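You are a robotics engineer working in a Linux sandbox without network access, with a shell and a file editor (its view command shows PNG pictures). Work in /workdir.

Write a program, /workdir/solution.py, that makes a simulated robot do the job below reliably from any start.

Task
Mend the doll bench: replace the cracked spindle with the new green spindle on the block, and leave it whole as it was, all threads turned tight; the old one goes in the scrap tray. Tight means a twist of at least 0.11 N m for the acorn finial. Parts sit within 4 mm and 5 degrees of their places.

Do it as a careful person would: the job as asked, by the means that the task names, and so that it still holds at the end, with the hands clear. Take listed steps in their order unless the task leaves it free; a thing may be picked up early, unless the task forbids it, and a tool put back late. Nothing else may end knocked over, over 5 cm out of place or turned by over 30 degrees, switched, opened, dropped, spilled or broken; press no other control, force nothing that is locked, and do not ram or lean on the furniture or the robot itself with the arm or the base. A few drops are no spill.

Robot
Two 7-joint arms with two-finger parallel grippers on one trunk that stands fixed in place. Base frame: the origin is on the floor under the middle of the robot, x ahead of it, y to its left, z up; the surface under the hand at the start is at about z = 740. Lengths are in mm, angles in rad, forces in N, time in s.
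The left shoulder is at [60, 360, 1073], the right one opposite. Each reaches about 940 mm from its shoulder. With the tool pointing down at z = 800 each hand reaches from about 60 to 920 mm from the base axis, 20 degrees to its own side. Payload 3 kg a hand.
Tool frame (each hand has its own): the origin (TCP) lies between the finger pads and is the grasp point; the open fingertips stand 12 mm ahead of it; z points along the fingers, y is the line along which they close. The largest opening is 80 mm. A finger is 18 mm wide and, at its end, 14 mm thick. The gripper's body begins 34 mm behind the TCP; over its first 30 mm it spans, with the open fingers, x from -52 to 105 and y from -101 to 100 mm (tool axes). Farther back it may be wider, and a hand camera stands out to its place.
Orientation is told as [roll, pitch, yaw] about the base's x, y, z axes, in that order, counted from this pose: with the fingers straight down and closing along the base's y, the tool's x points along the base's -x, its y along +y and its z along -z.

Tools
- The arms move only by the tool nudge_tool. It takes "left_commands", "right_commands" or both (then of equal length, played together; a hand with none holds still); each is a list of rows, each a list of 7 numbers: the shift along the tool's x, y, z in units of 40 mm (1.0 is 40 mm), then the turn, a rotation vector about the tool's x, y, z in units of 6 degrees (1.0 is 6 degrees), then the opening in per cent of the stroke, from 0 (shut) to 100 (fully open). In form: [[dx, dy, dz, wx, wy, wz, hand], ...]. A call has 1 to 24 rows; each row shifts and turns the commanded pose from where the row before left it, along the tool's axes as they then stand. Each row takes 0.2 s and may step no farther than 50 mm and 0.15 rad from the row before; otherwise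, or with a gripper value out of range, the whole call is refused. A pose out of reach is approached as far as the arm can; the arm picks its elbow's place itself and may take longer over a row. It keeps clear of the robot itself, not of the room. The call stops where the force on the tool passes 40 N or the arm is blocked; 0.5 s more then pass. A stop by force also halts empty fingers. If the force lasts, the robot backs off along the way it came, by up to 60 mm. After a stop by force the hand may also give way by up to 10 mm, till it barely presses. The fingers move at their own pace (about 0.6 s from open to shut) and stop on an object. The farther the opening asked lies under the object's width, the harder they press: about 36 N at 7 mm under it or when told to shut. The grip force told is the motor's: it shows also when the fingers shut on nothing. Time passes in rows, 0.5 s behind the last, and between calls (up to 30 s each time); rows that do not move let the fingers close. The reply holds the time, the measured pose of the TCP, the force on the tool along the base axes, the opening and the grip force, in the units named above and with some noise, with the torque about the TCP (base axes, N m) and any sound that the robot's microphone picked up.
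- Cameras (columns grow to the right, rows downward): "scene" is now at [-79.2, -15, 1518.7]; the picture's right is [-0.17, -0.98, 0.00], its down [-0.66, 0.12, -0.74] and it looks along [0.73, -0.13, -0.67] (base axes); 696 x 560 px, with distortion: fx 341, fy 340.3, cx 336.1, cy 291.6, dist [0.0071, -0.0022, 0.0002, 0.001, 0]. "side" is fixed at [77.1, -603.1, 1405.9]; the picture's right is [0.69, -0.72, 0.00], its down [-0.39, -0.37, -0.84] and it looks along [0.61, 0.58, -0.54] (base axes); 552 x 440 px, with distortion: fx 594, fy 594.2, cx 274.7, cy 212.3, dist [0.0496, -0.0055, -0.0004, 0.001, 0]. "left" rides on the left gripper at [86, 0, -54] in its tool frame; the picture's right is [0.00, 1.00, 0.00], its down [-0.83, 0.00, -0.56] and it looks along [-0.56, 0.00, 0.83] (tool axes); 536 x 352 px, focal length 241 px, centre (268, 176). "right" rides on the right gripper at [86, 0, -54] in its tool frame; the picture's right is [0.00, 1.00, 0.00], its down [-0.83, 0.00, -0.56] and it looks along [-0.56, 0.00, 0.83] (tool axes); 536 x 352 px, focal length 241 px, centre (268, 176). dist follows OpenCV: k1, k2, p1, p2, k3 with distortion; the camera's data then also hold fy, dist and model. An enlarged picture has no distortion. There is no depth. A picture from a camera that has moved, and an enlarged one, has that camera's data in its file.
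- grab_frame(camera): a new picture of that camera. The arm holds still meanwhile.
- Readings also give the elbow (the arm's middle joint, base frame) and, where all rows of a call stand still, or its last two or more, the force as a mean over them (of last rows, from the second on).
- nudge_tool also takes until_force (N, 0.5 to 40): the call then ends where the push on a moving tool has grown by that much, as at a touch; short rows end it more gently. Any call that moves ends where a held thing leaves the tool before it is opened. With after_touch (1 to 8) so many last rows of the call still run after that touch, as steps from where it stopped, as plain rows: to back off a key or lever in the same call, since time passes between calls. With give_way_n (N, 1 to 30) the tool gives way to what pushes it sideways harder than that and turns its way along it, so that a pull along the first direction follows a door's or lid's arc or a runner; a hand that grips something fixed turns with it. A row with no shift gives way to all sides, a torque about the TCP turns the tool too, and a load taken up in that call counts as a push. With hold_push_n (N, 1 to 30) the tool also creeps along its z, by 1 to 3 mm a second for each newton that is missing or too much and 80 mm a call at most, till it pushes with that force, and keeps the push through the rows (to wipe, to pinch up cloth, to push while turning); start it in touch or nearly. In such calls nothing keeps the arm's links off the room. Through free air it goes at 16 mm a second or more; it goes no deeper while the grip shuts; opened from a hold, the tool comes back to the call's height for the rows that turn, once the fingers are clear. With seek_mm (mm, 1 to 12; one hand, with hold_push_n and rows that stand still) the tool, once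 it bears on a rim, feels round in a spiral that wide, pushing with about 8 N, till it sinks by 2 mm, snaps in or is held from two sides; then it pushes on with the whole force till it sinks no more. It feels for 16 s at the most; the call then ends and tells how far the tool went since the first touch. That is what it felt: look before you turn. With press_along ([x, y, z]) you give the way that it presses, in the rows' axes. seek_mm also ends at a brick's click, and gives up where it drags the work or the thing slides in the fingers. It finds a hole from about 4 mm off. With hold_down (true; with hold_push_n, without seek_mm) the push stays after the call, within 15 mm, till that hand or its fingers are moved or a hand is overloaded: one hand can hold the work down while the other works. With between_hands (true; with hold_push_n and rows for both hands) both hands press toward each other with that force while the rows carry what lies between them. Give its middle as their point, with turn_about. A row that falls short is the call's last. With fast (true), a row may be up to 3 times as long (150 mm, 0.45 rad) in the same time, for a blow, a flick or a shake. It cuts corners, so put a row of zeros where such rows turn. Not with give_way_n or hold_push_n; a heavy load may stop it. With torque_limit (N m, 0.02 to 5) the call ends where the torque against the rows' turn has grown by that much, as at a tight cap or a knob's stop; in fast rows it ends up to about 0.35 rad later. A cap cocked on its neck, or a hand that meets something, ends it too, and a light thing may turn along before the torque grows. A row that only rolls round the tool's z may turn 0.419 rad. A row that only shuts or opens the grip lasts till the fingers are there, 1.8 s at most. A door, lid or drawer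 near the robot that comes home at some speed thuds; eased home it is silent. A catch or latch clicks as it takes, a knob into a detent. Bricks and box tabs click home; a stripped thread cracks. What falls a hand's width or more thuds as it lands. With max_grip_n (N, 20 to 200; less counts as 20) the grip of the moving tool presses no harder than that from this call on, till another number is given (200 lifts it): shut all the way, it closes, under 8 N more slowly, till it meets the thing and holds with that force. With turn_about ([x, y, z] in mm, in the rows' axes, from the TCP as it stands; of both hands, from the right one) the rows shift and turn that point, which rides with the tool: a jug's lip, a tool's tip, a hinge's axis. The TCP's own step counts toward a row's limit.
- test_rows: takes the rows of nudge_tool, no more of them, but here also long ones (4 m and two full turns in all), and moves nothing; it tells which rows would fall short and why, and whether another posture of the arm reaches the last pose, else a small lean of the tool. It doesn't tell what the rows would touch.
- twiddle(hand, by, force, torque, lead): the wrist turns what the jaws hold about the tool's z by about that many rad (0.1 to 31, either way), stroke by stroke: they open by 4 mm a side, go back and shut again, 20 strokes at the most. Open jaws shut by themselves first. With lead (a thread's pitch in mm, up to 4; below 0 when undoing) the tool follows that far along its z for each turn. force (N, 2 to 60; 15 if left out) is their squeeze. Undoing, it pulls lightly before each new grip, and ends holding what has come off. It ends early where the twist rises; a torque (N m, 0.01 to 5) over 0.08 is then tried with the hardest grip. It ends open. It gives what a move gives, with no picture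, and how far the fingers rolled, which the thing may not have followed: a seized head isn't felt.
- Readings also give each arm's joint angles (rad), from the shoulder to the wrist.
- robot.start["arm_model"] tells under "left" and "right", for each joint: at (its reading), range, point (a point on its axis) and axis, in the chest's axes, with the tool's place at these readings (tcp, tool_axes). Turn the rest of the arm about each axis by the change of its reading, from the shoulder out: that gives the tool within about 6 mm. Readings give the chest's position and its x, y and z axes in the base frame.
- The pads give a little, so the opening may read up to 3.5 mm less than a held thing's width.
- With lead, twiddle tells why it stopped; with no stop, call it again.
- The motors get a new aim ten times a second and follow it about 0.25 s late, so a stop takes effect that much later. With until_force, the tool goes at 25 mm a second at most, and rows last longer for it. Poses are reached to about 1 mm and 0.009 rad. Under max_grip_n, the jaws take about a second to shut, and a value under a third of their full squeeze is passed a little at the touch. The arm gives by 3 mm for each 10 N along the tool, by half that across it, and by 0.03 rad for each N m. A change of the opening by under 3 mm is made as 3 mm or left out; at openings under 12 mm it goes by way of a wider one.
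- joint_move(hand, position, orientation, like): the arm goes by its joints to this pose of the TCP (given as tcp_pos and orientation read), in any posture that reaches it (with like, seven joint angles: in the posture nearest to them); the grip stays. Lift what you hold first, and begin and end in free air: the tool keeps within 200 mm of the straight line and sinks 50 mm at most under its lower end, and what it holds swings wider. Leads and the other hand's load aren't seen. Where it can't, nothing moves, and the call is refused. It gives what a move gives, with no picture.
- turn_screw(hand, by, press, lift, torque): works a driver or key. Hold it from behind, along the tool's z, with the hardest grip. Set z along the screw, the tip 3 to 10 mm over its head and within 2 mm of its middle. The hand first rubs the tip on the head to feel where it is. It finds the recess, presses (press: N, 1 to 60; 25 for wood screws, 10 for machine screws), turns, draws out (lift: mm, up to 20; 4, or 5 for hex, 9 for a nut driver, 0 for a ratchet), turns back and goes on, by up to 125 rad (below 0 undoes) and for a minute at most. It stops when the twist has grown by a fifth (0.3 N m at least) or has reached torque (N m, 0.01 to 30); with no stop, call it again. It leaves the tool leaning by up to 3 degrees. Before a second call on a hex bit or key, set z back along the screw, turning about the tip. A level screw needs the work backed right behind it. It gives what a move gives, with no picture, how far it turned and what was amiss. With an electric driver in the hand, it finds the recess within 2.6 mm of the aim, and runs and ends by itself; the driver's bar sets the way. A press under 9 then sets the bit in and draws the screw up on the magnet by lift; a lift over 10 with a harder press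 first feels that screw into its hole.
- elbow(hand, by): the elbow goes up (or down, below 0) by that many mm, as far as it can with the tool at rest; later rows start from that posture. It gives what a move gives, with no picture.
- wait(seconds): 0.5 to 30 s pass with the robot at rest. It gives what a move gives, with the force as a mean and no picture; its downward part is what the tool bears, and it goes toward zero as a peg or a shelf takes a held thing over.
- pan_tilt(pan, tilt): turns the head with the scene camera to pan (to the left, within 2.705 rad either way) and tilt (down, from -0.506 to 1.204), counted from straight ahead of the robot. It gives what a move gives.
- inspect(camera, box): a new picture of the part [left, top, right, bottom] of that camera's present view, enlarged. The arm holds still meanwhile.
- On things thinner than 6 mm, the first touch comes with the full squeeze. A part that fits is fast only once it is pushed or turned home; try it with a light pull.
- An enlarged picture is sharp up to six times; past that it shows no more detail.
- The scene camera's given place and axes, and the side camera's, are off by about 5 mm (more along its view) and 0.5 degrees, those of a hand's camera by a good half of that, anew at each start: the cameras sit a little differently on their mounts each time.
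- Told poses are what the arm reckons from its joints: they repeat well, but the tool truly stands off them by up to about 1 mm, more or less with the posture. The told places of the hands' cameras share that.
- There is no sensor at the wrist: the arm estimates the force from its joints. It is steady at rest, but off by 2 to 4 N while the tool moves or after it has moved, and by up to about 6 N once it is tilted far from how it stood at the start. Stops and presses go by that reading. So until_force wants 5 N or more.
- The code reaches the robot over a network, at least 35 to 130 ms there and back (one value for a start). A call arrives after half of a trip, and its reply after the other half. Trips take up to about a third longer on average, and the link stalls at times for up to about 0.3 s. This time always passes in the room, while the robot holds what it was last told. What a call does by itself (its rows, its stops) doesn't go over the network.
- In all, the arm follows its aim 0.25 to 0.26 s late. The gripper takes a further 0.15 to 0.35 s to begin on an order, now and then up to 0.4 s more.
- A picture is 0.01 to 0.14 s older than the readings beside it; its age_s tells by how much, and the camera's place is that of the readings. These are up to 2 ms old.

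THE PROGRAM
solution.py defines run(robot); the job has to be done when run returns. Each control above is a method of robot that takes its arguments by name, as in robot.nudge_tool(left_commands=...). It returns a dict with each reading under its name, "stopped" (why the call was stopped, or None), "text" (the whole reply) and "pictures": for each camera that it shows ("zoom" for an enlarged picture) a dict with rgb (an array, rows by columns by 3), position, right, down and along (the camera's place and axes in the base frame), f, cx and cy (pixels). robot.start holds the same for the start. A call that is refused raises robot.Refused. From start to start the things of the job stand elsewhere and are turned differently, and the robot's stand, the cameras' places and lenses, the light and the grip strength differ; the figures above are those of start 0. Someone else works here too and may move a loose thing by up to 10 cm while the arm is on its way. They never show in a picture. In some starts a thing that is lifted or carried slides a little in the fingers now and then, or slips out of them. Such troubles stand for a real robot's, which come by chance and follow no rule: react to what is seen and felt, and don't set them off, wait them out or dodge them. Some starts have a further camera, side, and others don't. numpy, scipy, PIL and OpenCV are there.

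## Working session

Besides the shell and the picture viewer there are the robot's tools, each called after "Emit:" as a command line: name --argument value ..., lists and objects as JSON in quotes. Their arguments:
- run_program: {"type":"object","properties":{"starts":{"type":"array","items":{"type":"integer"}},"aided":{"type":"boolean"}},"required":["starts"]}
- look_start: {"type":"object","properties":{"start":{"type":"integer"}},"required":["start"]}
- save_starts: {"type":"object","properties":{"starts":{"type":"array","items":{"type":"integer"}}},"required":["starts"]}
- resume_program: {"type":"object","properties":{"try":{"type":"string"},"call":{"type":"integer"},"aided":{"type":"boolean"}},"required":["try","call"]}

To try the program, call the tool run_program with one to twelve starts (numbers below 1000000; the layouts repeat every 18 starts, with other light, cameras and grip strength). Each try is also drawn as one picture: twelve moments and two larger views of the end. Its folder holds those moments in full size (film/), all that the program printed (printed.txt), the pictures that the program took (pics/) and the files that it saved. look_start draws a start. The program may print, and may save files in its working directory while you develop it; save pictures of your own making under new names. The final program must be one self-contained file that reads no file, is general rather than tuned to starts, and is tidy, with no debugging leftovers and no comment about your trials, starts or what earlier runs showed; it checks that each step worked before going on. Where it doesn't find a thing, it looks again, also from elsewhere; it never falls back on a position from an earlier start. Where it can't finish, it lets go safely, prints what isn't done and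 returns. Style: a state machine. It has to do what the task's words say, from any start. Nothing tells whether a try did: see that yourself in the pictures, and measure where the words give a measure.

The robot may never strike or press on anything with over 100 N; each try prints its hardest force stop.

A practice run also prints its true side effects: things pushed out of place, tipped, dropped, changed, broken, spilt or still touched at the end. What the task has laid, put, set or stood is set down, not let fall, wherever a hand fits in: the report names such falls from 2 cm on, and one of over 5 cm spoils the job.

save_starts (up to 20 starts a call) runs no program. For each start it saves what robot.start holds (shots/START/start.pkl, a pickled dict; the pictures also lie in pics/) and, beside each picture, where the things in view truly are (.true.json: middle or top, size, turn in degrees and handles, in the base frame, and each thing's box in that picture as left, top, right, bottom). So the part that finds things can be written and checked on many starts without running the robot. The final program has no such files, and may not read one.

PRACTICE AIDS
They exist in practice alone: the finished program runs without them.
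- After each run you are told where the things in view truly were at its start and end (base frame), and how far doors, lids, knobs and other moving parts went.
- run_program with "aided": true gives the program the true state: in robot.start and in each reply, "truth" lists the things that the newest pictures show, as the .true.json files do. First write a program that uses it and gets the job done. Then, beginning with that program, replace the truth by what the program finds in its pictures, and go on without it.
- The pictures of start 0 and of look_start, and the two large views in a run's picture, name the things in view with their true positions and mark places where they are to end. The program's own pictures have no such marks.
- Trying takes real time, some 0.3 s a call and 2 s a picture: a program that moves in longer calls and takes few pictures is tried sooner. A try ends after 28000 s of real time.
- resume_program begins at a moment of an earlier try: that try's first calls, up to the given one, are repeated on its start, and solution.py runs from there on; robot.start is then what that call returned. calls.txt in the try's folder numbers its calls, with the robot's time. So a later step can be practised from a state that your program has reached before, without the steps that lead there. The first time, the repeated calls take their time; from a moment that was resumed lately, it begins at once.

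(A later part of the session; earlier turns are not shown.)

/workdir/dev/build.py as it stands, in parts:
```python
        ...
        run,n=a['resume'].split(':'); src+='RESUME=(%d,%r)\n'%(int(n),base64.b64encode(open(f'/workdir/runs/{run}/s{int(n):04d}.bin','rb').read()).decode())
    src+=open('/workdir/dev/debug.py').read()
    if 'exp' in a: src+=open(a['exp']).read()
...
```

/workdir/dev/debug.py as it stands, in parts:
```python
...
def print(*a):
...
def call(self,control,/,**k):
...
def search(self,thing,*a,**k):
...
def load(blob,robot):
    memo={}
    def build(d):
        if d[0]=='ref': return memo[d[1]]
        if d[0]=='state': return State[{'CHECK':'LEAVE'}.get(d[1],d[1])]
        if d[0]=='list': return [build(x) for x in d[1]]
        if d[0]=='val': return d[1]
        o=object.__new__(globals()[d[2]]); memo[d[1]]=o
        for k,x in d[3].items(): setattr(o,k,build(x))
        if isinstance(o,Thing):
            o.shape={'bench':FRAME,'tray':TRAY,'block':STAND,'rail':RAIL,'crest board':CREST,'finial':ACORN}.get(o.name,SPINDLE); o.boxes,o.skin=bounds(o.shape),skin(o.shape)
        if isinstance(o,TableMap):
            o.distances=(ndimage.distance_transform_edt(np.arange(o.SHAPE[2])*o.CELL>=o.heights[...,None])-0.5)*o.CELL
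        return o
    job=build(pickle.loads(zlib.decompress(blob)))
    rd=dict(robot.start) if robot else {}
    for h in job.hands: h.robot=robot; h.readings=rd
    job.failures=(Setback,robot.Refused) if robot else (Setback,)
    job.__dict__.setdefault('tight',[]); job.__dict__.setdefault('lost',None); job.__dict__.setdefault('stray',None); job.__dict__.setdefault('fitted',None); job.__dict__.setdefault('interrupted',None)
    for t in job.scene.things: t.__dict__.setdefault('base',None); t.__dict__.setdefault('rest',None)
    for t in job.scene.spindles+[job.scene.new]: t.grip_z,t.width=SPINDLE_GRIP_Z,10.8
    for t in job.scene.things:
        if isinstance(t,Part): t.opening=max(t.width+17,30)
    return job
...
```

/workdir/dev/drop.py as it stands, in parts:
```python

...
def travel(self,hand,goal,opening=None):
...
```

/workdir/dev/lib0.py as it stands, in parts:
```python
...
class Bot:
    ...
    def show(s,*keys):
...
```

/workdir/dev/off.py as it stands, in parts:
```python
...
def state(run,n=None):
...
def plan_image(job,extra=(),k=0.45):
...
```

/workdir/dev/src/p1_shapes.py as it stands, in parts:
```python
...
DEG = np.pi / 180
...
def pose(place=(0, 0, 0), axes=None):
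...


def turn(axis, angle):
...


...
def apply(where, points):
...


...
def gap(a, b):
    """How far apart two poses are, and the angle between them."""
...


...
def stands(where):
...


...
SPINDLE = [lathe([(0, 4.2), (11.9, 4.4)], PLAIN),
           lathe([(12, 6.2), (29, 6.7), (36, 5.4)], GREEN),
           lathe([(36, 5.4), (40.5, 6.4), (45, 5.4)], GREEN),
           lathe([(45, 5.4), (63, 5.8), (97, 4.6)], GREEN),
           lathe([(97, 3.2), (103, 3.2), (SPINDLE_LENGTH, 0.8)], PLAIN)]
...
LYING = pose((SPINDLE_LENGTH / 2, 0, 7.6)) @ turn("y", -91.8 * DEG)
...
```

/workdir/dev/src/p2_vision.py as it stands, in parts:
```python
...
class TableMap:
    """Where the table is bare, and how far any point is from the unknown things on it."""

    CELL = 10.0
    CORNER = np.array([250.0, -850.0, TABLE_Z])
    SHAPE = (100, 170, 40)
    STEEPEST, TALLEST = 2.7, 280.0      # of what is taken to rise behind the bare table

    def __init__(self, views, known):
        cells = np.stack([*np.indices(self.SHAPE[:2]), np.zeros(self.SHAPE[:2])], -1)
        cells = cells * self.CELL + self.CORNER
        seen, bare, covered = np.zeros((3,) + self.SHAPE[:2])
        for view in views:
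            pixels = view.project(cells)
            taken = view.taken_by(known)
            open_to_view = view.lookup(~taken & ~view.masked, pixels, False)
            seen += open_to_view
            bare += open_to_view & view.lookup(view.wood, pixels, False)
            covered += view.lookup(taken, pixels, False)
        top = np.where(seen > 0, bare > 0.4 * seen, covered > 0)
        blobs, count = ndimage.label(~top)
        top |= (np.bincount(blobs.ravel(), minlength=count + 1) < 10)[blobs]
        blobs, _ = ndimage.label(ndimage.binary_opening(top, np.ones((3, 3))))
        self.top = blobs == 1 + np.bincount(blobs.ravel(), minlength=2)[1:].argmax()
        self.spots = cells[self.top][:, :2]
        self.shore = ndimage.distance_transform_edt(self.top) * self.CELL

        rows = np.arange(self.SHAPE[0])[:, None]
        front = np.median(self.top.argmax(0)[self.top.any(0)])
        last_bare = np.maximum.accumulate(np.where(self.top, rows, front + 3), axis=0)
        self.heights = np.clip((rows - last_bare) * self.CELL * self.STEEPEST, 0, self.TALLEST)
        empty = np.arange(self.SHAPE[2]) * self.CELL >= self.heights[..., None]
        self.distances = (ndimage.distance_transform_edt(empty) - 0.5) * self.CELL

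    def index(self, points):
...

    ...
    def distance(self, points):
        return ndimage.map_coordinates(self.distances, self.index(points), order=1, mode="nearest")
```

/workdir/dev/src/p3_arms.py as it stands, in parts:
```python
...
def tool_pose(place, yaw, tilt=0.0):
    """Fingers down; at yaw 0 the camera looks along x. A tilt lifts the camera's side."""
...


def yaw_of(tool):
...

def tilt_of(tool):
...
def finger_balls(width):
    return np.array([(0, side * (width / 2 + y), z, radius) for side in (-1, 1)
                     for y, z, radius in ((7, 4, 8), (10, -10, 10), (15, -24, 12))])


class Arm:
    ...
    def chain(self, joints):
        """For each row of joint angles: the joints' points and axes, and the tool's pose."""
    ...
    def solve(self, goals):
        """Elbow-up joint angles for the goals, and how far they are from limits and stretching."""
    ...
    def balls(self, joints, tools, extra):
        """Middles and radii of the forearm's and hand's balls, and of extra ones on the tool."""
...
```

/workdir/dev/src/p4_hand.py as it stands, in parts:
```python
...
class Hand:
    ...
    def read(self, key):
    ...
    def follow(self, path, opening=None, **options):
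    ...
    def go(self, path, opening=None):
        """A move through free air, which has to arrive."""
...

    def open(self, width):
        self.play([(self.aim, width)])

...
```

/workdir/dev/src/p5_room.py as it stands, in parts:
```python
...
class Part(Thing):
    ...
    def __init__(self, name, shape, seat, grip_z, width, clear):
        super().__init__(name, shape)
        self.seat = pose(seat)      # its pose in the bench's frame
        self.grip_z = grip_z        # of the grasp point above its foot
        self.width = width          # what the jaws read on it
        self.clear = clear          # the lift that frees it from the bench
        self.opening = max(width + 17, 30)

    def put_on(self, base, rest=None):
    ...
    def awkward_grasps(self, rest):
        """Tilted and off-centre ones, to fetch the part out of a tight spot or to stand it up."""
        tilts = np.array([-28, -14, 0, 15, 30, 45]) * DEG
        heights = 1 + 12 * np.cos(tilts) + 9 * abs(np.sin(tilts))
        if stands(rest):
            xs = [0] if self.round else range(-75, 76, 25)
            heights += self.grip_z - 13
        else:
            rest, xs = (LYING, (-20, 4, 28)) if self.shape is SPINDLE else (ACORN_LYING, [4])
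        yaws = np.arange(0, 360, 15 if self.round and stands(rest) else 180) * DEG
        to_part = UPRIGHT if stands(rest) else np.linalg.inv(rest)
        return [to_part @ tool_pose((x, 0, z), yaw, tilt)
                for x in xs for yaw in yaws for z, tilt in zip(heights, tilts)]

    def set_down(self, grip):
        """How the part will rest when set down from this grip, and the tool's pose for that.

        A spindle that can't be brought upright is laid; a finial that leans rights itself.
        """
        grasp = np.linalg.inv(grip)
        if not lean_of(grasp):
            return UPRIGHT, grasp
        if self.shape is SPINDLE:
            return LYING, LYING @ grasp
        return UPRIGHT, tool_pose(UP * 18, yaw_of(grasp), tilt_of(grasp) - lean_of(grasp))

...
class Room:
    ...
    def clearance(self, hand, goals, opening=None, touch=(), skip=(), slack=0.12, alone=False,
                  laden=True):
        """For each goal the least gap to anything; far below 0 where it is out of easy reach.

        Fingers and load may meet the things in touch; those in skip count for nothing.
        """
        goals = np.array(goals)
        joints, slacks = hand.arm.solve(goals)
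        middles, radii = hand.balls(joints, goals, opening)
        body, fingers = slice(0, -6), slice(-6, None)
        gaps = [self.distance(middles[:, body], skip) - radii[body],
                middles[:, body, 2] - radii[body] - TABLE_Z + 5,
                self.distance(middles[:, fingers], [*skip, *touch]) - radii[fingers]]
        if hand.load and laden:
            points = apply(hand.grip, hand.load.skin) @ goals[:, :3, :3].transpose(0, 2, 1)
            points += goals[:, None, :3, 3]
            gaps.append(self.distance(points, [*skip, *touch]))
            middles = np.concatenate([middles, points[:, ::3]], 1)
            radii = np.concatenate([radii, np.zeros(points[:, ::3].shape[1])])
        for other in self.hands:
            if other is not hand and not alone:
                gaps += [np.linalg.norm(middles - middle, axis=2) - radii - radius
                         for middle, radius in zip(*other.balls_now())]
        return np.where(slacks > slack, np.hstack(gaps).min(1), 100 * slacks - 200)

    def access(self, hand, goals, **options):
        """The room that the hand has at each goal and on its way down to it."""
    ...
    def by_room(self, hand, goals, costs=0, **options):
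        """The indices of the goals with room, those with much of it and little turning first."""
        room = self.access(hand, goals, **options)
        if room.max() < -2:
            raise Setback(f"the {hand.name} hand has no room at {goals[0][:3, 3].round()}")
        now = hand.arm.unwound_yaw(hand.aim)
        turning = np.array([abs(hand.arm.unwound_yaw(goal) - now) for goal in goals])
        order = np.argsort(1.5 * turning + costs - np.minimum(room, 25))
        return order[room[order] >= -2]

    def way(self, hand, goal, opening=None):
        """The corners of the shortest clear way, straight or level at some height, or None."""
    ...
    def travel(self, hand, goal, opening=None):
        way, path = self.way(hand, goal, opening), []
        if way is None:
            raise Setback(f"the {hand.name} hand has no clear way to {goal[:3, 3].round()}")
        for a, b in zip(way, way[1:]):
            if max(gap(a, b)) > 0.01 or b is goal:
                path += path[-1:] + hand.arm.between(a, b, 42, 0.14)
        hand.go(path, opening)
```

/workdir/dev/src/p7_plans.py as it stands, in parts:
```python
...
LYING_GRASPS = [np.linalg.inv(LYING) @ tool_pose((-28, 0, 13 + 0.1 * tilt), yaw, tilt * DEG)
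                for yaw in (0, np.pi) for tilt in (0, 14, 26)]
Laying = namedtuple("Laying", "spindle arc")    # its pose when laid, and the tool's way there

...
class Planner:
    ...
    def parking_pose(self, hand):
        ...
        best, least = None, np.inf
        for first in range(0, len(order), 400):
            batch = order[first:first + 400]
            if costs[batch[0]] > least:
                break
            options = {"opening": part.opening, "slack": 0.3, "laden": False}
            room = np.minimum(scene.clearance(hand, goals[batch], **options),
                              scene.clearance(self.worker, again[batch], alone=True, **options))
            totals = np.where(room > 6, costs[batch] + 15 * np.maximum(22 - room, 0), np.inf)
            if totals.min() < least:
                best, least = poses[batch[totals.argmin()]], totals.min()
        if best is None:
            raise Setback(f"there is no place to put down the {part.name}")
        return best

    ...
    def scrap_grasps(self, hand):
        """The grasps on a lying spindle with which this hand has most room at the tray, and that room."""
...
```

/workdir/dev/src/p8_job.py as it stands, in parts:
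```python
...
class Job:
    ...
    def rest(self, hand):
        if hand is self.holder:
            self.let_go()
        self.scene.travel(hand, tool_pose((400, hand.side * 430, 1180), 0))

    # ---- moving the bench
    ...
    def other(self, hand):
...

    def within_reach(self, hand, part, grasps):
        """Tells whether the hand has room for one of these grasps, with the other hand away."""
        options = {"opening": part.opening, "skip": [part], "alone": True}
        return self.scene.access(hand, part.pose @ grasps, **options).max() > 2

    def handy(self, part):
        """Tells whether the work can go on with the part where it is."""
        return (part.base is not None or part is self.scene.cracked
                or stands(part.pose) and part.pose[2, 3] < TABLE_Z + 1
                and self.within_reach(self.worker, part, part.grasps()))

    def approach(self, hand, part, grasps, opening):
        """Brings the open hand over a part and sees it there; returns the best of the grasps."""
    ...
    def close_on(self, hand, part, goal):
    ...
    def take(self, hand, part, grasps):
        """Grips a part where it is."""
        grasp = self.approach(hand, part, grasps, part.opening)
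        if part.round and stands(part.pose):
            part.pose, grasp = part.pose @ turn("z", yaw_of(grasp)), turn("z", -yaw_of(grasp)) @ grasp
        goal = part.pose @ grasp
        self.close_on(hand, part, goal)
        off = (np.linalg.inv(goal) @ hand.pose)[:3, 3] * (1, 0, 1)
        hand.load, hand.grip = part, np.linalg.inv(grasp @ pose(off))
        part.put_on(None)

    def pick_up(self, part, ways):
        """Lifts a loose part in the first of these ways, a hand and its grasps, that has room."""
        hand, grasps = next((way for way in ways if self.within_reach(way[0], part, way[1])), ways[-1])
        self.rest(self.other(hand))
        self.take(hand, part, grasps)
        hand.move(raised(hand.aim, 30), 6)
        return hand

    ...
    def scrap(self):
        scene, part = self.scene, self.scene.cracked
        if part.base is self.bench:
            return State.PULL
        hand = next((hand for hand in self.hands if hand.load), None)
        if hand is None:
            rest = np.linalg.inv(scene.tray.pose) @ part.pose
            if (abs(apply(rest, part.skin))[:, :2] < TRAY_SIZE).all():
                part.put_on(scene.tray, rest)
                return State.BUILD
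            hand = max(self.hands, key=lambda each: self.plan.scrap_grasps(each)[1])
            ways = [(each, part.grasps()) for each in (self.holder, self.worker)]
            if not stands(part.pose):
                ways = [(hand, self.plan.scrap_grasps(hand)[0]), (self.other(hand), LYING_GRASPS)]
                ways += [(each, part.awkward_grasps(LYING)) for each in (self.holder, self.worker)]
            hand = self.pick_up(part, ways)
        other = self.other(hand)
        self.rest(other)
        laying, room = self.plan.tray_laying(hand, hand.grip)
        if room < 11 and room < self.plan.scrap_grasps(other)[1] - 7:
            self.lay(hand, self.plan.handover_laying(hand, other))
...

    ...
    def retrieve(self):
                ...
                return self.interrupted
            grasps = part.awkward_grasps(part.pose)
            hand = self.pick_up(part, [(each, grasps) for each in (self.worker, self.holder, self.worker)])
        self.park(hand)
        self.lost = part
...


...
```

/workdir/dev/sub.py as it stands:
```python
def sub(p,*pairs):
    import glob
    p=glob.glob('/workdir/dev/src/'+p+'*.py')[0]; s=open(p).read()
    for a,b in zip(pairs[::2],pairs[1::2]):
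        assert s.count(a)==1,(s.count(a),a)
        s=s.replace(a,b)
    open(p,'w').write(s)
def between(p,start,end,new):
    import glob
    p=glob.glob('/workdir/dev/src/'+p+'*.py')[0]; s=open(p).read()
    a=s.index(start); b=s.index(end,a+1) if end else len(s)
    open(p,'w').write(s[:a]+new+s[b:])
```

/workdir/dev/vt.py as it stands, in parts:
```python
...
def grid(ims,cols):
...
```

```bash
cd /workdir && grep -m3 -E 'forced|fallen' runs/047_start1016/log.txt; cat > dev/t9.py <<'EOF'
exec(open('/workdir/dev/off.py').read())
job=state('047_start1016'); sc=job.scene; p=sc.new; h=job.worker
print(apply(np.linalg.inv(sc.bench.pose)@p.pose,[(0,0,0),(0,0,108)]))
gs=p.awkward_grasps(p.pose)
print(sc.access(h,p.pose@gs,opening=30,skip=[p],alone=True).reshape(-1,6).round())
cv2.imwrite('/workdir/pics/show.png',plan_image(job))
EOF
python3 dev/t9.py
```

```text
ODD forced drop ('new', 'build') [ 686.8 -286.6 1006.9]
    fallen new spindle ok=True [72, 69, 0, 0] [ 671.35 -278.2   747.6 ] up [-0.99  0.1  -0.03] cpu 0.4
[[  5.94  60.4    7.6 ]
 [113.28  48.96   4.21]]
[[-254. -209.  -23.  -23.  -23.  -21.]
 [ -23.  -23.  -23. -210. -259. -298.]
 [-249. -207.  -23.  -23.  -23.  -22.]
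 [ -23.  -23.  -23. -208. -254. -294.]
 [-244. -204.  -23.  -23.  -23.  -22.]
 [ -23.  -23.  -23. -205. -250. -289.]]
```

View /workdir/pics/show.png

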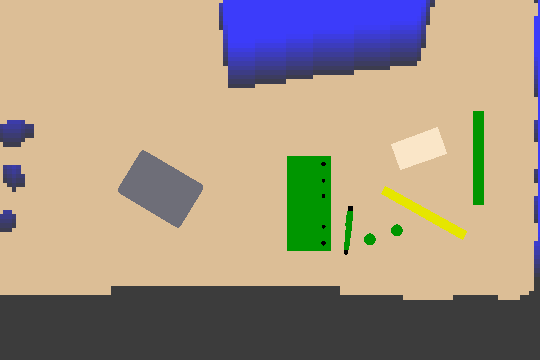

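```bash
cd /workdir && cat > /tmp/ed.py <<'EOF'
exec(open('/workdir/dev/sub.py').read())
sub('p5','''        self.opening = max(width + 17, 30)
''','',
'range(-75, 76, 25)','np.linspace(-94, 94, 9)','(-20, 4, 28)','(-38, -20, 10, 40)',
'''    def set_down(self''','''    def opening(self, grasp):
        """The jaws' opening on the way to a grasp; it is wide where they close askew."""
        return 80 if abs(grasp[2, 1]) > 0.3 else max(self.width + 17, 30)

    def set_down(self''')
sub('p7','"opening": part.opening,','"opening": part.opening(next_grasp),',
'''Laying = namedtuple''','''ASKEW_GRASPS = [np.linalg.inv(LYING) @ tool_pose((x, 0, 16), yaw * DEG, tilt * DEG)
                for x in (-5, 20) for yaw in (-145, -120, -60, -35, 35, 60, 120, 145)
                for tilt in (-28, -15, 15, 30, 45)]     # shutting, the jaws turn the spindle
Laying = namedtuple''')
sub('p8','"opening": part.opening,','"opening": part.opening(grasps[0]),',
'''        grasp = self.approach(hand, part, grasps, part.opening)
        if part.round and stands(part.pose):
            part.pose, grasp = part.pose @ turn("z", yaw_of(grasp)), turn("z", -yaw_of(grasp)) @ grasp
        goal = part.pose @ grasp
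        self.close_on(hand, part, goal)
        off = (np.linalg.inv(goal) @ hand.pose)[:3, 3] * (1, 0, 1)
        hand.load, hand.grip = part, np.linalg.inv(grasp @ pose(off))
''','''        grasp = self.approach(hand, part, grasps, part.opening(grasps[0]))
        goal = part.pose @ grasp
        self.close_on(hand, part, goal)
        backward = goal[:3, 1] @ part.pose[:3, 1] < 0 and not (part.round and stands(part.pose))
        square = tool_pose(goal[:3, 3], yaw_of(part.pose) + np.pi * backward, tilt_of(goal))
        off = (np.linalg.inv(goal) @ hand.pose)[:3, 3] * (1, 0, 1)
        hand.load, hand.grip = part, np.linalg.inv(square @ pose(off)) @ part.pose
''',
'''        """Lifts a loose part in the first of these ways, a hand and its grasps, that has room."""
        hand, grasps = next((way for way in ways if self.within_reach(way[0], part, way[1])), ways[-1])
''','''        """Lifts a loose part in one of these ways, each a hand and its grasps, or else anyhow."""
        choices = [part.awkward_grasps(part.pose)]
        choices += [ASKEW_GRASPS] * (part.shape is SPINDLE and not stands(part.pose))
        ways = [*ways, *((hand, grasps) for grasps in choices for hand in (self.worker, self.holder))]
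        hand, grasps = max(ways, key=lambda way: min(self.room_at(part, *way), 5))
''','def pick_up(self, part, ways):','def pick_up(self, part, ways=()):',
'''    def within_reach(self, hand, part, grasps):
        """Tells whether the hand has room for one of these grasps, with the other hand away."""
''','''    def room_at(self, part, hand, grasps):
        """The most room that the hand has at one of these grasps, with the other hand away."""
''','**options).max() > 2','**options).max()',
'self.within_reach(self.worker, part, part.grasps()))','self.room_at(part, self.worker, part.grasps()) > 2)',
'''            ways = [(each, part.grasps()) for each in (self.holder, self.worker)]
            if not stands(part.pose):
                ways = [(hand, self.plan.scrap_grasps(hand)[0]), (self.other(hand), LYING_GRASPS)]
                ways += [(each, part.awkward_grasps(LYING)) for each in (self.holder, self.worker)]
            hand = self.pick_up(part, ways)
''','''            grasps = part.grasps() if stands(part.pose) else self.plan.scrap_grasps(hand)[0]
            hand = self.pick_up(part, [(hand, grasps), (self.other(hand), grasps)])
''',
'''            grasps = part.awkward_grasps(part.pose)
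            hand = self.pick_up(part, [(each, grasps) for each in (self.worker, self.holder, self.worker)])
''','''            hand = self.pick_up(part)
''')
s=open('/workdir/dev/debug.py').read()
s=s.replace("        if isinstance(t,Part): t.opening=max(t.width+17,30)","        t.__dict__.pop('opening',None)")
open('/workdir/dev/debug.py','w').write(s)
EOF
python3 /tmp/ed.py; cat >> dev/t9.py <<'EOF'
print(sc.access(h,p.pose@ASKEW_GRASPS,opening=80,skip=[p],alone=True).reshape(-1,5).round().max(1))
EOF
python3 dev/t9.py | tail -9; grep '^==' runs/047_start1016/log.txt | head -4
```

```text
[[-257. -210.  -24.  -23.  -23.  -23.]
 [ -23.  -23.  -24. -300. -263. -302.]
 [-254. -209.  -23.  -23.  -23.  -21.]
 [ -23.  -23.  -23. -210. -259. -298.]
 [-248. -206.  -23.  -23.  -23.  -21.]
 [ -23.  -23.  -23. -207. -253. -292.]
 [-300. -202.  -25.  -23.  -23.  -21.]
 [ -23.  -23.  -25. -204. -247. -286.]]
[-34.  -8.   1. -19. -34.   3.   5. -23. -33.   0. -10. -16. -33.  -2. -12. -23.]
== build after call 175 t=371.7 cpu=0
== recover after call 185 t=392.8 cpu=1
== retrieve after call 201 t=416.1 cpu=2
== recover after call 203 t=421.9 cpu=2
```

```bash
cd /workdir && (cat dev/drop.py; echo "DROPS=[('rail','build',0.7,2),('finial','build',0.8,2),('finial','build',0.4,3)]") > dev/x6.py; python3 dev/build.py resume=047_start1016:201 exp=dev/x6.py rec=10 stop=tighten; tail -2 runs/047_start1016/calls.txt | cut -c1-100
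```

```text
275 489.1 s grab_frame
276 491.5 s nudge_tool
```

Emit:
resume_program --try "runs/047_start1016" --call 201 --aided true

```text
start 1016: the program ran to its end; ended at 581 s after 112 calls; force stops 0; side effects: doll spindle2 is still touched; pressed on wallx+ with the arm or base; picture: runs/048_start1016/film.png
truly, at the start (base frame, mm): doll bench seat middle [737.0, -203.0, 841.0], turned -99.0 degrees; green spindle middle [777.0, -157.0, 857.0], turned -99.0 degrees; green spindle middle [772.0, -191.0, 857.0], turned -99.0 degrees; green spindle middle [789.0, -402.0, 806.0], turned -69.0 degrees; green spindle middle [762.0, -258.0, 857.0], turned -99.0 degrees; spindle rail middle [769.0, -207.0, 907.0], turned -99.0 degrees; yellow crest board middle [769.0, -207.0, 933.0], turned -99.0 degrees; acorn finial middle [782.0, -120.0, 946.0], turned -99.0 degrees; acorn finial middle [756.0, -294.0, 946.0], turned -99.0 degrees; cracked spindle middle [767.0, -224.0, 857.0], turned -99.0 degrees; doll scrap top [707.0, 141.0, 744.0], turned -121.0 degrees
truly, at the end (base frame, mm): doll bench seat middle [654.0, -126.0, 841.0], turned -170.0 degrees; green spindle middle [710.0, -149.0, 857.0], turned -170.0 degrees; green spindle middle [677.0, -155.0, 857.0], turned -170.0 degrees; green spindle middle [558.0, -404.0, 834.0], turned 170.0 degrees; green spindle middle [610.0, -165.0, 857.0], turned -170.0 degrees; spindle rail middle [780.0, -559.0, 746.0], turned 180.0 degrees; yellow crest board middle [660.0, -440.0, 760.0], turned -120.0 degrees; acorn finial middle [620.0, -380.0, 756.0], turned 127.0 degrees; acorn finial middle [600.0, -320.0, 756.0], turned -143.0 degrees; cracked spindle middle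 [719.0, 134.0, 750.0], turned -54.0 degrees; doll scrap top [712.0, 144.0, 744.0], turned -121.0 degrees; block middle [799.0, -428.0, 752.0], turned -69.0 degrees
truly, parts that move: kit box inner wall turns from 90 (shut) to 0 (open) degrees: -0 at the start, -0 to -0 on the way, -0 at the end
Trying to fetch a part that has gone astray: the right hand was stopped: stopped in row 8 (right hand): the arm was blocked; the commanded pose is now the measured one.
Trying to fetch a part that has gone astray: the right hand was stopped: stopped in row 11 (right hand): the arm was blocked (forearm on something outside); the commanded pose is now the measured one.
Trying to fetch a part that has gone astray: the right hand was stopped: stopped in row 11 (right hand): the arm was blocked; the commanded pose is now the measured one.
Trying to fetch a part that has gone astray: the right hand was stopped: stopped in row 11 (right hand): the arm was blocked (forearm on something outside); the commanded pose is now the measured one.
Trying to fetch a part that has gone astray: the right hand was stopped: stopped in row 11 (right hand): the arm was blocked (forearm on something outside); the commanded pose is now the measured one.
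Trying to fetch a part that has gone astray: the right hand was stopped: stopped in row 11 (right hand): the arm was blocked (forearm on something outside); the commanded pose is now the measured one.
Trying to fetch a part that has gone astray: the right hand was stopped: stopped in row 11 (right hand): the arm was blocked (forearm on something outside); the commanded pose is now the measured one.
Trying to fetch a part that has gone astray: the right hand was stopped: stopped in row 11 (right hand): the arm was blocked (forearm on something outside); the commanded pose is now the measured one.
Trying to fetch a part that has gone astray: the right hand was stopped: stopped in row 11 (right hand): the arm was blocked (forearm on something outside); the commanded pose is now the measured one.
Trying to fetch a part that has gone astray: the right hand was stopped: stopped in row 11 (right hand): the arm was blocked (forearm on something outside); the commanded pose is now the measured one.
```

```bash
cd /workdir && awk '/^  [0-9]+ /{n=$1} n>=201&&n<=250' runs/048_start1016/log.txt | grep -vE 'view|track (bench|tray|block|rail|crest|finial)| l t' | sed -E 's/ +/ /g; s/ nudge r//; s/ e\[[^]]*\]//; s/ Tz[^ ]*//; s/([0-9]\.[0-9])[0-9]+/\1/g; s/; the comm.*//' | cut -c1-190
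```

```text
 203 t423 n11 [612.5,-271.6,818.5] y54.1 t-28.3 F[-2.2,-0.7,0.4] w79.8 g0.1 q[-0.7,0.6,0.7,2.3,0.0,0.0,-1.0] 
 ODD bench held=False believed [ 678. -185. 841.] truth doll bench s [678,-193,848] -178/19
 track new spindle ok=True s1.0 n237 at [ 669.4 -277.4 747.6 ] moved [0.0 0.6 2.0] 0.0 ERR [-0.2 0.5 -0.1 ] green spindl [616,-272,746] -94/92
 205 t425 n7 [610.7,-270.4,756.2] y54.0 t-28.3 F[-2.2,-1.7,-0.5] w79.8 g0.1 q[-0.6,0.7,0.6,2.3,-0.0,-0.0,-1.0] 
 206 t427 n2 [610.5,-270.1,756.5] y53.7 t-28.2 F[-2.1,0.3,0.0] w10.6 g21.1 q[-0.6,0.7,0.6,2.3,-0.0,-0.0,-1.0] 
 207 t429 n7 [610.5,-270.8,785.5] y53.7 t-28.2 F[-2.3,-1.5,-1.1] w10.6 g20.5 q[-0.6,0.7,0.7,2.3,0.0,-0.0,-1.0] 
 208 t433 n13 [557.1,-483.1,785.9] y60.0 t-28.0 F[-1.6,-0.4,-0.6] w10.6 g20.9 q[-1.2,0.7,0.8,2.3,-0.1,0.2,-1.5] 
 ODD bench held=False believed [ 678. -185. 841.] truth doll bench s [654,-126,841] -170/0
 grip new spindle right s0.1 n62 shift [ 0. 0.0 -0. ] pitch -0.8 foot [-0.5 0.0 -0.6] used=False ERR [ 4.2 0.2 -2.5] tilt 91
 210 t434 n4 [557.4,-483.3,764.0] y60.0 t-28.1 F[-2.0,-0.9,-1.2] w10.6 g20.9 q[-1.2,0.7,0.7,2.3,-0.1,0.2,-1.5] 
 211 t436 n4 [557.5,-483.4,756.3] y59.9 t-28.0 F[-3.3,0.3,1.3] w10.6 g20.6 q[-1.2,0.7,0.7,2.3,-0.1,0.2,-1.5] ['the right forearm leant on something,up to 8 N']
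 212 t437 n1 [557.2,-483.7,755.1] y59.9 t-28.0 F[-1.5,0.3,-1.5] w24.7 g0.2 q[-1.2,0.7,0.7,2.3,-0.1,0.2,-1.5] ['the right forearm leant on something,up to 12 N']
 213 t439 n6 [557.2,-483.3,816.6] y59.9 t-28.0 F[-1.2,-0.1,-2.3] w24.7 g0.0 q[-1.3,0.6,0.9,2.4,-0.0,0.3,-1.5] ['the right forearm leant on something,up to 15 N']
 214 t440 n2 [558.4,-484.3,817.7] y59.9 t-28.0 F[-2.1,0.3,-0.5] w24.7 g0.1 q[-1.3,0.6,0.9,2.3,-0.0,0.3,-1.5] 
 track new spindle ok=False s0.4 n181 at [ 587. -433.2 747.6 ] moved [ 0. 0. -0.] -0.0 ERR [ 0.0 -5.9 -0.1 ] green spindl [560,-474,746] -31/92
 search new spindle ok=True s0.4 [ 559.8 -474.1 747.6 ]
 track new spindle ok=True s0.4 n94 at [ 559.4 -474.8 747.6 ] moved [-0.0 -0.0 -0.7] 0.0 ERR [25.6 46.3 -0.1 ] green spindl [560,-474,746] -31/92
== recover after call 215 t=439.6 cpu=1
 216 t441 n1 [558.4,-484.2,817.7] y59.9 t-28.0 F[-2.1,0.3,-0.6] w32.7 g0.1 q[-1.3,0.6,0.9,2.3,-0.0,0.3,-1.5] 
 217 t443 n7 [557.9,-484.0,868.2] y59.9 t-28.0 F[-1.8,-0.6,-1.0] w32.7 g0.0 q[-1.4,0.5,1.1,2.4,-0.0,0.4,-1.5] 
 220 t448 n12 [517.7,-249.3,1200.0] y0.2 t-0.1 F[-1.8,1.0,-0.4] w80.2 g0.0 q[-1.1,-0.7,1.0,2.0,0.6,1.5,-0.2] 
 221 t449 n2 [520.4,-250.5,1200.3] y-0.3 t-0.1 F[-2.0,-0.3,-0.5] w80.2 g0.0 q[-1.1,-0.7,1.0,2.0,0.6,1.5,-0.2] 
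 ODD new spindle held=False believed [ 586. -428. 746.] truth green spindl [560,-474,746] -31/92
 search bench ok=True s0.9 [ 660.3 -157.9 740. ]
 track new spindle ok=False s0.0 n56 at [ 790.5 -404.5 752. ] moved [0. 0. 0.] -0.0 ERR [130.5 35.5 46. ] yellow crest [660,-440,760] -120/0
 fallen new spindle ok=True [10, 71] [ 584.3 -430.1 747.6 ] up [-0.4 -0.8 -0.0] cpu 0.3
== retrieve after call 229 t=455.6 cpu=3
 232 t466 n20 [548.3,-493.4,817.5] y-119.4 t45.2 F[-2.2,-1.0,-1.2] w30.0 g0.1 q[-2.5,-0.8,2.0,2.2,1.6,1.4,0.5] 
 233 t467 n2 [548.5,-494.8,817.3] y-119.3 t45.1 F[-2.0,-0.9,-1.0] w30.0 g0.1 q[-2.5,-0.8,2.0,2.2,1.6,1.4,0.5] 
 track new spindle ok=True s1.0 n185 at [ 586.4 -428.1 747.6 ] moved [-0.0 -0.8 -2.8] 0.0 ERR [ 0.1 -1.2 -0.1 ] green spindl [560,-474,746] -31/92
 235 t469 n7 [550.4,-493.1,755.1] y-119.3 t45.1 F[-2.4,-0.8,-2.4] w30.0 g0.1 q[-2.6,-0.9,2.1,2.2,1.7,1.4,0.4] 
 236 t470 n2 [550.4,-493.0,755.1] y-119.3 t45.1 F[-2.4,-0.8,-2.5] w10.3 g20.9 q[-2.6,-0.9,2.1,2.2,1.7,1.4,0.4] 
 237 t472 n7 [550.2,-493.3,785.4] y-119.3 t45.1 F[-2.5,0.4,-1.7] w10.3 g21.1 q[-2.6,-0.9,2.1,2.2,1.7,1.4,0.4] 
 238 t475 n24 [551.2,-491.4,914.0] y-107.7 t45.2 F[-2.6,-1.3,-2.3] w10.3 g20.8 q[-2.4,-0.7,1.8,2.2,1.3,1.5,0.5] stopped in row 8 (right hand): the arm was blocked
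Trying to fetch a part that has gone astray: the right hand was stopped: stopped in row 8 (right hand): the arm was blocked
== recover after call 238 t=474.6 cpu=3
 239 t477 n7 [551.3,-491.3,963.6] y-107.7 t45.1 F[-2.1,0.3,-1.9] w10.3 g20.6 q[-2.3,-0.6,1.7,2.2,1.2,1.6,0.6] 
 242 t484 n20 [519.9,-250.5,1199.9] y-0.1 t-0.1 F[-0.9,0.2,-1.1] w10.3 g20.7 q[-1.1,-0.7,1.0,2.0,0.6,1.5,-0.2] ['the right wrist leant on something,up to 6 N']
== retrieve after call 245 t=483.9 cpu=4
 246 t488 n11 [567.1,-431.3,867.1] y30.8 t-41.2 F[-4.6,-1.4,-7.8] w10.6 g21.5 q[-1.4,0.7,1.3,2.5,1.0,-0.2,-2.0] stopped in row 11 (right hand): the arm was blocked (forearm on something outs
Trying to fetch a part that has gone astray: the right hand was stopped: stopped in row 11 (right hand): the arm was blocked (forearm on something outside)
== recover after call 246 t=488.5 cpu=4
 247 t490 n7 [567.5,-422.8,927.2] y30.8 t-39.6 F[-1.5,0.3,-2.2] w10.6 g21.0 q[-1.5,0.4,1.4,2.5,1.1,0.0,-1.8] ['the right forearm leant on something,up to 12 N','hardest press of base,trunk o
 250 t495 n10 [527.0,-236.9,1207.9] y0.3 t1.2 F[-1.5,-0.2,-1.6] w10.6 g20.5 q[-2.1,0.3,2.5,1.9,-0.1,1.4,0.4] ['hardest press of base,trunk or arm so far: 85 N']
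```

View /workdir/runs/048_start1016/film.png

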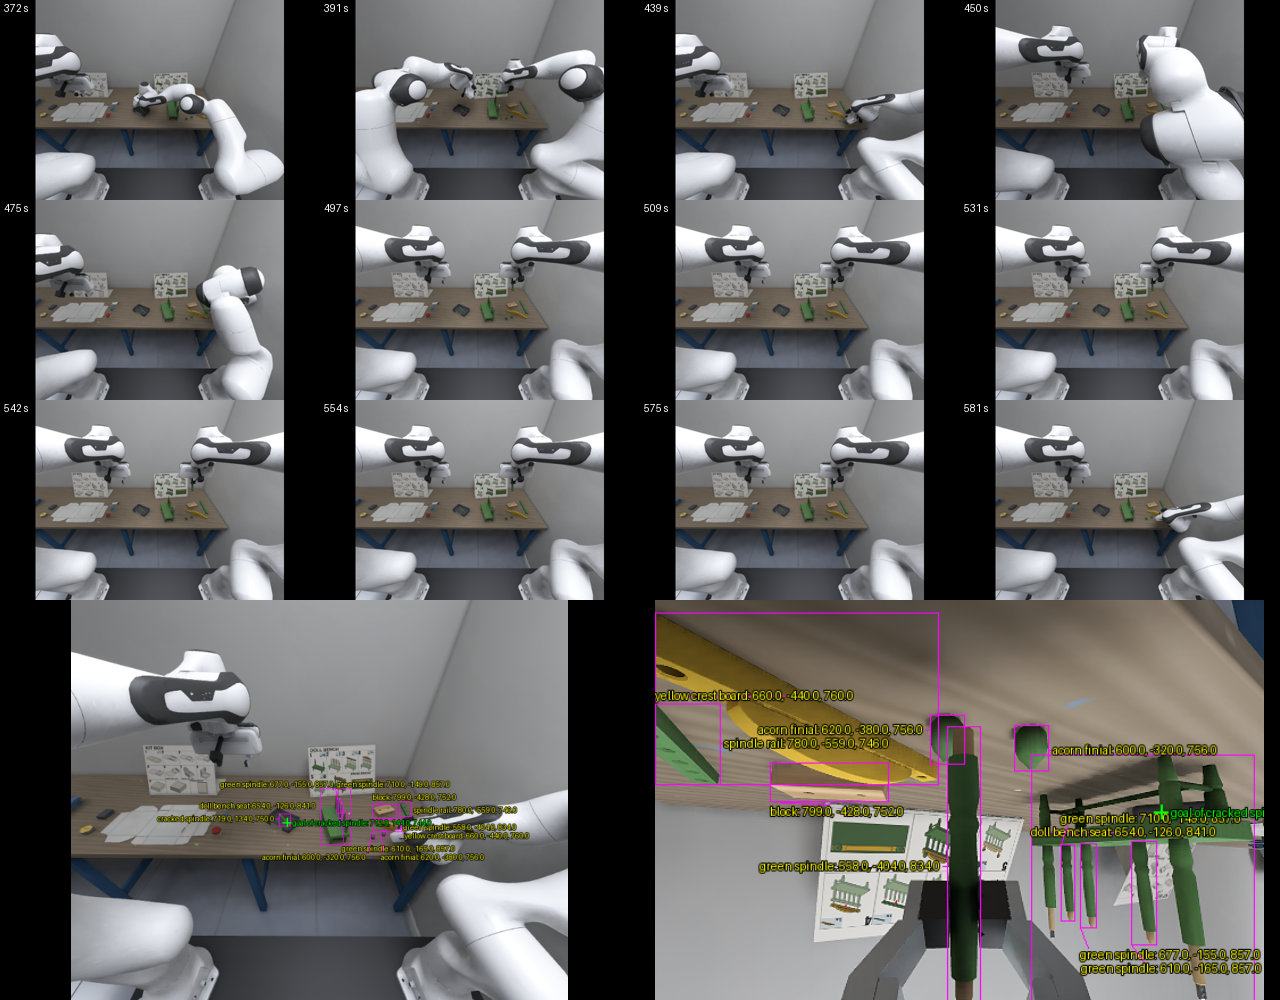

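```bash
cd /workdir; grep -lE 'leant|blocked' runs/0[234]*/log.txt; cat > dev/t10.py <<'EOF'
exec(open('/workdir/dev/off.py').read())
for d in sorted(glob.glob('/workdir/runs/04[125]_*')+glob.glob('/workdir/runs/039*')):
    out=[]
    for hn in 'lr':
        q=np.array([json.loads(m.group(1)) for l in open(d+'/log.txt') if re.match(r'  \d+ \w+ '+hn+' t',l) for m in [re.search(r' q(\[.*?\])',l)]])
        out.append(f"{hn} q3 {q[:,2].min():.1f}..{q[:,2].max():.1f} q5 {q[:,4].min():.1f}..{q[:,4].max():.1f} q6min {q[:,5].min():.2f}")
    print(d[-13:],*out)
job=state('048_start1016',201) if 0 else state('047_start1016',201); h=job.worker; sc=job.scene
print(h.arm.limits.T)
l=[l for l in open('/workdir/runs/048_start1016/log.txt') if l.startswith('  203 ')][0]
q=np.array([json.loads(re.search(r' q(\[.*?\])',l).group(1))]); T=h.arm.chain(q)[2]; q0=h.arm.solve(T)[0]; print(q,q0)
for qq in (q,q0):
    m,r=h.balls(qq,T,80); print((sc.distance(m,[sc.new])-r).round()[0], h.arm.chain(qq)[0][0,3].round())
EOF
python3 dev/t10.py
```

```text
runs/048_start1016/log.txt
039_start1012 l q3 -0.3..0.1 q5 -0.1..1.5 q6min 0.95 r q3 -0.6..0.4 q5 -0.2..0.4 q6min 0.45
039_start1013 l q3 -0.3..0.3 q5 -0.1..1.6 q6min 0.61 r q3 -0.5..0.3 q5 -0.4..0.3 q6min 0.45
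039_start1014 l q3 -0.3..0.5 q5 -0.2..1.6 q6min 0.50 r q3 -0.8..0.3 q5 -0.2..1.0 q6min 0.55
039_start1015 l q3 -0.4..0.3 q5 -0.2..1.6 q6min 0.62 r q3 -0.5..0.5 q5 -0.7..0.2 q6min 0.45
041_start1016 l q3 -0.2..0.5 q5 -0.2..1.3 q6min 0.58 r q3 -0.5..2.5 q5 -1.1..0.4 q6min 0.36
041_start1017 l q3 -0.2..0.0 q5 -0.1..2.1 q6min 0.57 r q3 -1.0..0.6 q5 -0.2..0.7 q6min 0.14
041_start1018 l q3 -0.2..0.2 q5 -0.1..1.5 q6min 0.86 r q3 -0.3..1.2 q5 -0.8..0.2 q6min 0.16
041_start1019 l q3 -0.3..0.4 q5 -0.2..1.4 q6min 0.65 r q3 -0.7..0.7 q5 -0.4..0.5 q6min 0.34
041_start1020 l q3 -0.0..0.8 q5 -0.0..1.0 q6min 0.42 r q3 -0.5..0.6 q5 -0.4..0.6 q6min 0.30
042_start1017 l q3 -0.2..0.0 q5 -0.0..1.2 q6min 0.58 r q3 -1.0..-0.3 q5 -0.2..1.1 q6min 0.34
045_start1021 l q3 -0.3..0.2 q5 -0.2..1.4 q6min 0.45 r q3 -0.5..0.6 q5 -0.5..0.4 q6min 0.37
045_start1022 l q3 -0.2..0.4 q5 -0.1..1.4 q6min 0.69 r q3 -0.5..0.8 q5 -0.8..0.3 q6min 0.27
045_start1023 l q3 -0.2..0.5 q5 -0.2..1.3 q6min 0.57 r q3 -0.4..0.9 q5 -0.8..0.3 q6min 0.36
045_start1024 l q3 -0.4..0.2 q5 -0.2..1.5 q6min 0.80 r q3 -0.5..0.5 q5 -0.3..0.5 q6min 0.40
[[-2.86 -1.73 -2.86  0.1  -2.86 -0.58 -3.65]
 [ 2.86  1.73  2.86  3.04  2.86  3.12  2.08]]
[[-0.71  0.63  0.77  2.37  0.03  0.04 -1.07]] [[ 0.18  0.44  0.    2.24  1.29  0.35 -1.97]]
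[111.  82. 163. 184. 236. 263. 331. 331.  72.  99.  73.  91.  61.  73.  44.  57.  29.  44.  24.  40.  34.  48.  24.  56.  83.  95.  51.  48. 100. 142.  48.  53.  62.
   1.   8.  19.] [ 275. -469. 1293.]
[ 66.  54. 117. 154. 202. 234. 337. 419.  72.  99.  73.  91.  61.  73.  44.  57.  29.  44.  24.  40.  34.  48.  24.  56.  83.  95.  51.  48. 100. 142.  48.  53.  62.
   1.   8.  19.] [ 266. -323. 1323.]
```

```bash
cd /workdir && cat > dev/t10.py <<'EOF'
exec(open('/workdir/dev/off.py').read())
for d in sorted(glob.glob('/workdir/runs/04[158]_*')+glob.glob('/workdir/runs/039*')+glob.glob('/workdir/runs/027*')):
    try: job=state(os.path.basename(d))
    except Exception as e: print(d,e); continue
    out=[]; sp=job.scene.map.spots
    for h in job.hands:
        q=np.array([json.loads(m.group(1)) for l in open(d+'/log.txt') if re.match(r'  \d+ \w+ '+h.name[0]+' t',l) for m in [re.search(r' q(\[.*?\])',l)]])
        P,_,T=h.arm.chain(q); q0=h.arm.solve(T)[0]; dev=np.linalg.norm(P[:,3]-h.arm.chain(q0)[0][:,3],axis=1)
        m,r=h.balls(q,T,30)
        out.append(f"{h.name[0]} dev {np.percentile(dev,[50,90,100]).astype(int)} ymax {(abs(m[...,1])+r).max():.0f}")
    print(d[-13:],sp[:,1].min(),sp[:,1].max(),*out)
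ims=[cv2.resize(cv2.imread(glob.glob(f'/workdir/shots/{s}/pics/*scene.png')[0])[20:400,200:],None,fx=0.42,fy=0.42,interpolation=cv2.INTER_AREA) for s in range(18)]
cv2.imwrite('/workdir/pics/show.png',grid(ims,6))
EOF
python3 dev/t10.py
```

```text
027_start1008 -740.0 840.0 l dev [74 88 92] ymax 558 r dev [ 9 38 72] ymax 687
027_start1009 -680.0 840.0 l dev [315 343 347] ymax 567 r dev [12 48 56] ymax 601
027_start1010 -790.0 840.0 l dev [27 39 47] ymax 557 r dev [  8  38 117] ymax 681
027_start1011 -630.0 840.0 l dev [140 146 151] ymax 556 r dev [25 53 70] ymax 586
039_start1012 -630.0 840.0 l dev [13 25 52] ymax 562 r dev [ 4 28 73] ymax 573
039_start1013 -730.0 840.0 l dev [28 49 58] ymax 561 r dev [ 7 34 55] ymax 685
039_start1014 -780.0 840.0 l dev [40 56 74] ymax 564 r dev [ 25  83 111] ymax 768
039_start1015 -730.0 840.0 l dev [25 48 83] ymax 566 r dev [13 42 93] ymax 676
041_start1016 -690.0 840.0 l dev [35 53 63] ymax 564 r dev [ 80 159 293] ymax 707
041_start1017 -730.0 840.0 l dev [12 33 49] ymax 561 r dev [13 50 88] ymax 687
041_start1018 -630.0 840.0 l dev [22 42 58] ymax 560 r dev [ 15  60 160] ymax 633
041_start1019 -740.0 840.0 l dev [37 52 68] ymax 564 r dev [  8  56 107] ymax 635
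041_start1020 -730.0 840.0 l dev [ 68 104 116] ymax 550 r dev [ 7 44 73] ymax 709
045_start1021 -580.0 840.0 l dev [19 32 74] ymax 567 r dev [22 51 74] ymax 567
045_start1022 -680.0 840.0 l dev [32 47 63] ymax 563 r dev [26 78 98] ymax 660
045_start1023 -680.0 840.0 l dev [26 68 73] ymax 563 r dev [16 64 91] ymax 602
045_start1024 -680.0 840.0 l dev [ 13  78 102] ymax 570 r dev [20 47 61] ymax 627
048_start1016 -690.0 840.0 l dev [26 27 44] ymax 558 r dev [184 229 232] ymax 724
```

View /workdir/pics/show.png

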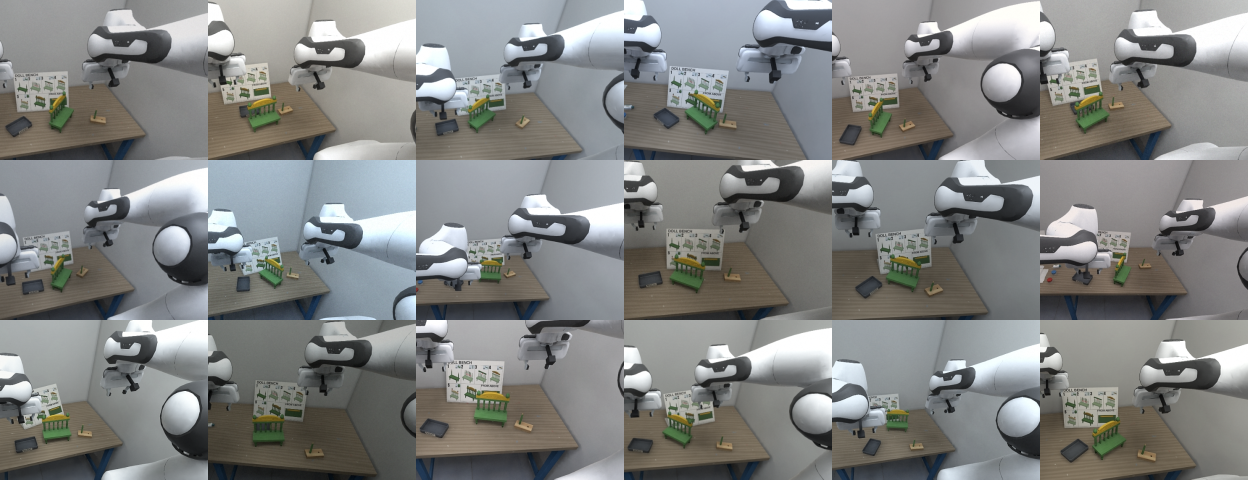

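```bash
cd /workdir && cat > /tmp/ed.py <<'EOF'
exec(open('/workdir/dev/sub.py').read())
sub('p2','''        self.shore = ''','''        self.walls = self.spots[:, 1].min() - 5, self.spots[:, 1].max() + 5
        self.shore = ''',
'''    """Where the table is bare, and how far any point is from the unknown things on it."""
''','''    """Where the table is bare, and how far any point is from unknown things on it or from walls."""
''',
'''        return ndimage.map_coordinates(self.distances, self.index(points), order=1, mode="nearest")
''','''        things = ndimage.map_coordinates(self.distances, self.index(points), order=1, mode="nearest")
        return np.minimum.reduce([things, points[..., 1] - self.walls[0], self.walls[1] - points[..., 1]])
''')
sub('p3','''    return np.array([(0, side * (width / 2 + y), z, radius) for side in (-1, 1)
                     for y, z, radius in ((7, 4, 8), (10, -10, 10), (15, -24, 12))])
''','''    finger = [(x, y, 8, 4) for x in (-6, 6) for y in (3, 11)] + [(0, 9, -8, 11), (0, 15, -24, 13)]
    return np.array([(x, side * (width / 2 + y), z, radius) for side in (-1, 1)
                     for x, y, z, radius in finger])
''')
sub('p5','slice(0, -6), slice(-6, None)','slice(0, -12), slice(-12, None)',
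'''        hand.go(path, opening)
''','''        joints = hand.arm.solve(np.array(path))[0]
        swings_elbow = np.ptp(joints[:, 4]) > 0.5 and joints[:, 5].min() < 0.9
        count = 4 if swings_elbow else len(path)
        hand.lift_elbow()
        for first in range(0, len(path), count):
            hand.go(path[first:first + count], opening)
            hand.lift_elbow()
''',
'''        order = np.argsort(1.5 * turning + costs - np.minimum(room, 25))
''','''        order = np.argsort(1.5 * turning + costs - np.minimum(room, 25))
''')
sub('p4','''    def open(self, width):''','''    def lift_elbow(self):
        """Brings the elbow back up if it has drifted aside, as all clearances count on that."""
        joints = np.vstack([self.read("joint angles"), self.arm.solve(self.aim[None])[0]])
        now, wanted = self.arm.chain(joints)[0][:, 3]
        if np.linalg.norm(wanted - now) > 50:
            self.call("elbow", hand=self.name, by=float(abs(wanted[2] - now[2]) + 5))

    def open(self, width):''')
sub('p7','''            totals = np.where(room > 6, costs[batch] + 15 * np.maximum(22 - room, 0), np.inf)
''','''            twist = abs(hand.arm.solve(goals[batch])[0][:, 4]) + abs(self.worker.arm.solve(again[batch])[0][:, 4])
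            totals = np.where(room > 6, costs[batch] + 15 * np.maximum(22 - room, 0) + 150 * twist, np.inf)
''')
sub('p8','''        self.scene.travel(hand, tool_pose((400, hand.side * 430, 1180), 0))
''','''        walls = self.scene.map.walls if self.scene.map else (-560, 560)
        y = np.clip(hand.side * 430, walls[0] + 210, walls[1] - 210)
        self.scene.travel(hand, tool_pose((400, y, 1180), 0))
''')
EOF
python3 /tmp/ed.py; cat > dev/x7.py <<'EOF'

def dev(h):
    joints = np.vstack([h.read("joint angles"), h.arm.solve(h.aim[None])[0]]); a,b=h.arm.chain(joints)[0][:,3]; print('DEV',(a-b).round(),(h.pose-h.aim)[:3,3],gap(h.pose,h.aim)[1])
def EXPERIMENT(job):
    h=job.worker; dev(h); h.lift_elbow(); dev(h); h.follow([h.aim]); dev(h)
    for by in (-12,8,-12,100,-40,100):
        h.call('elbow',hand=h.name,by=by); dev(h)
    h.follow([h.aim]); dev(h)
EOF
python3 dev/build.py resume=048_start1016:229 exp=dev/x7.py
```

```text
(no output)
```

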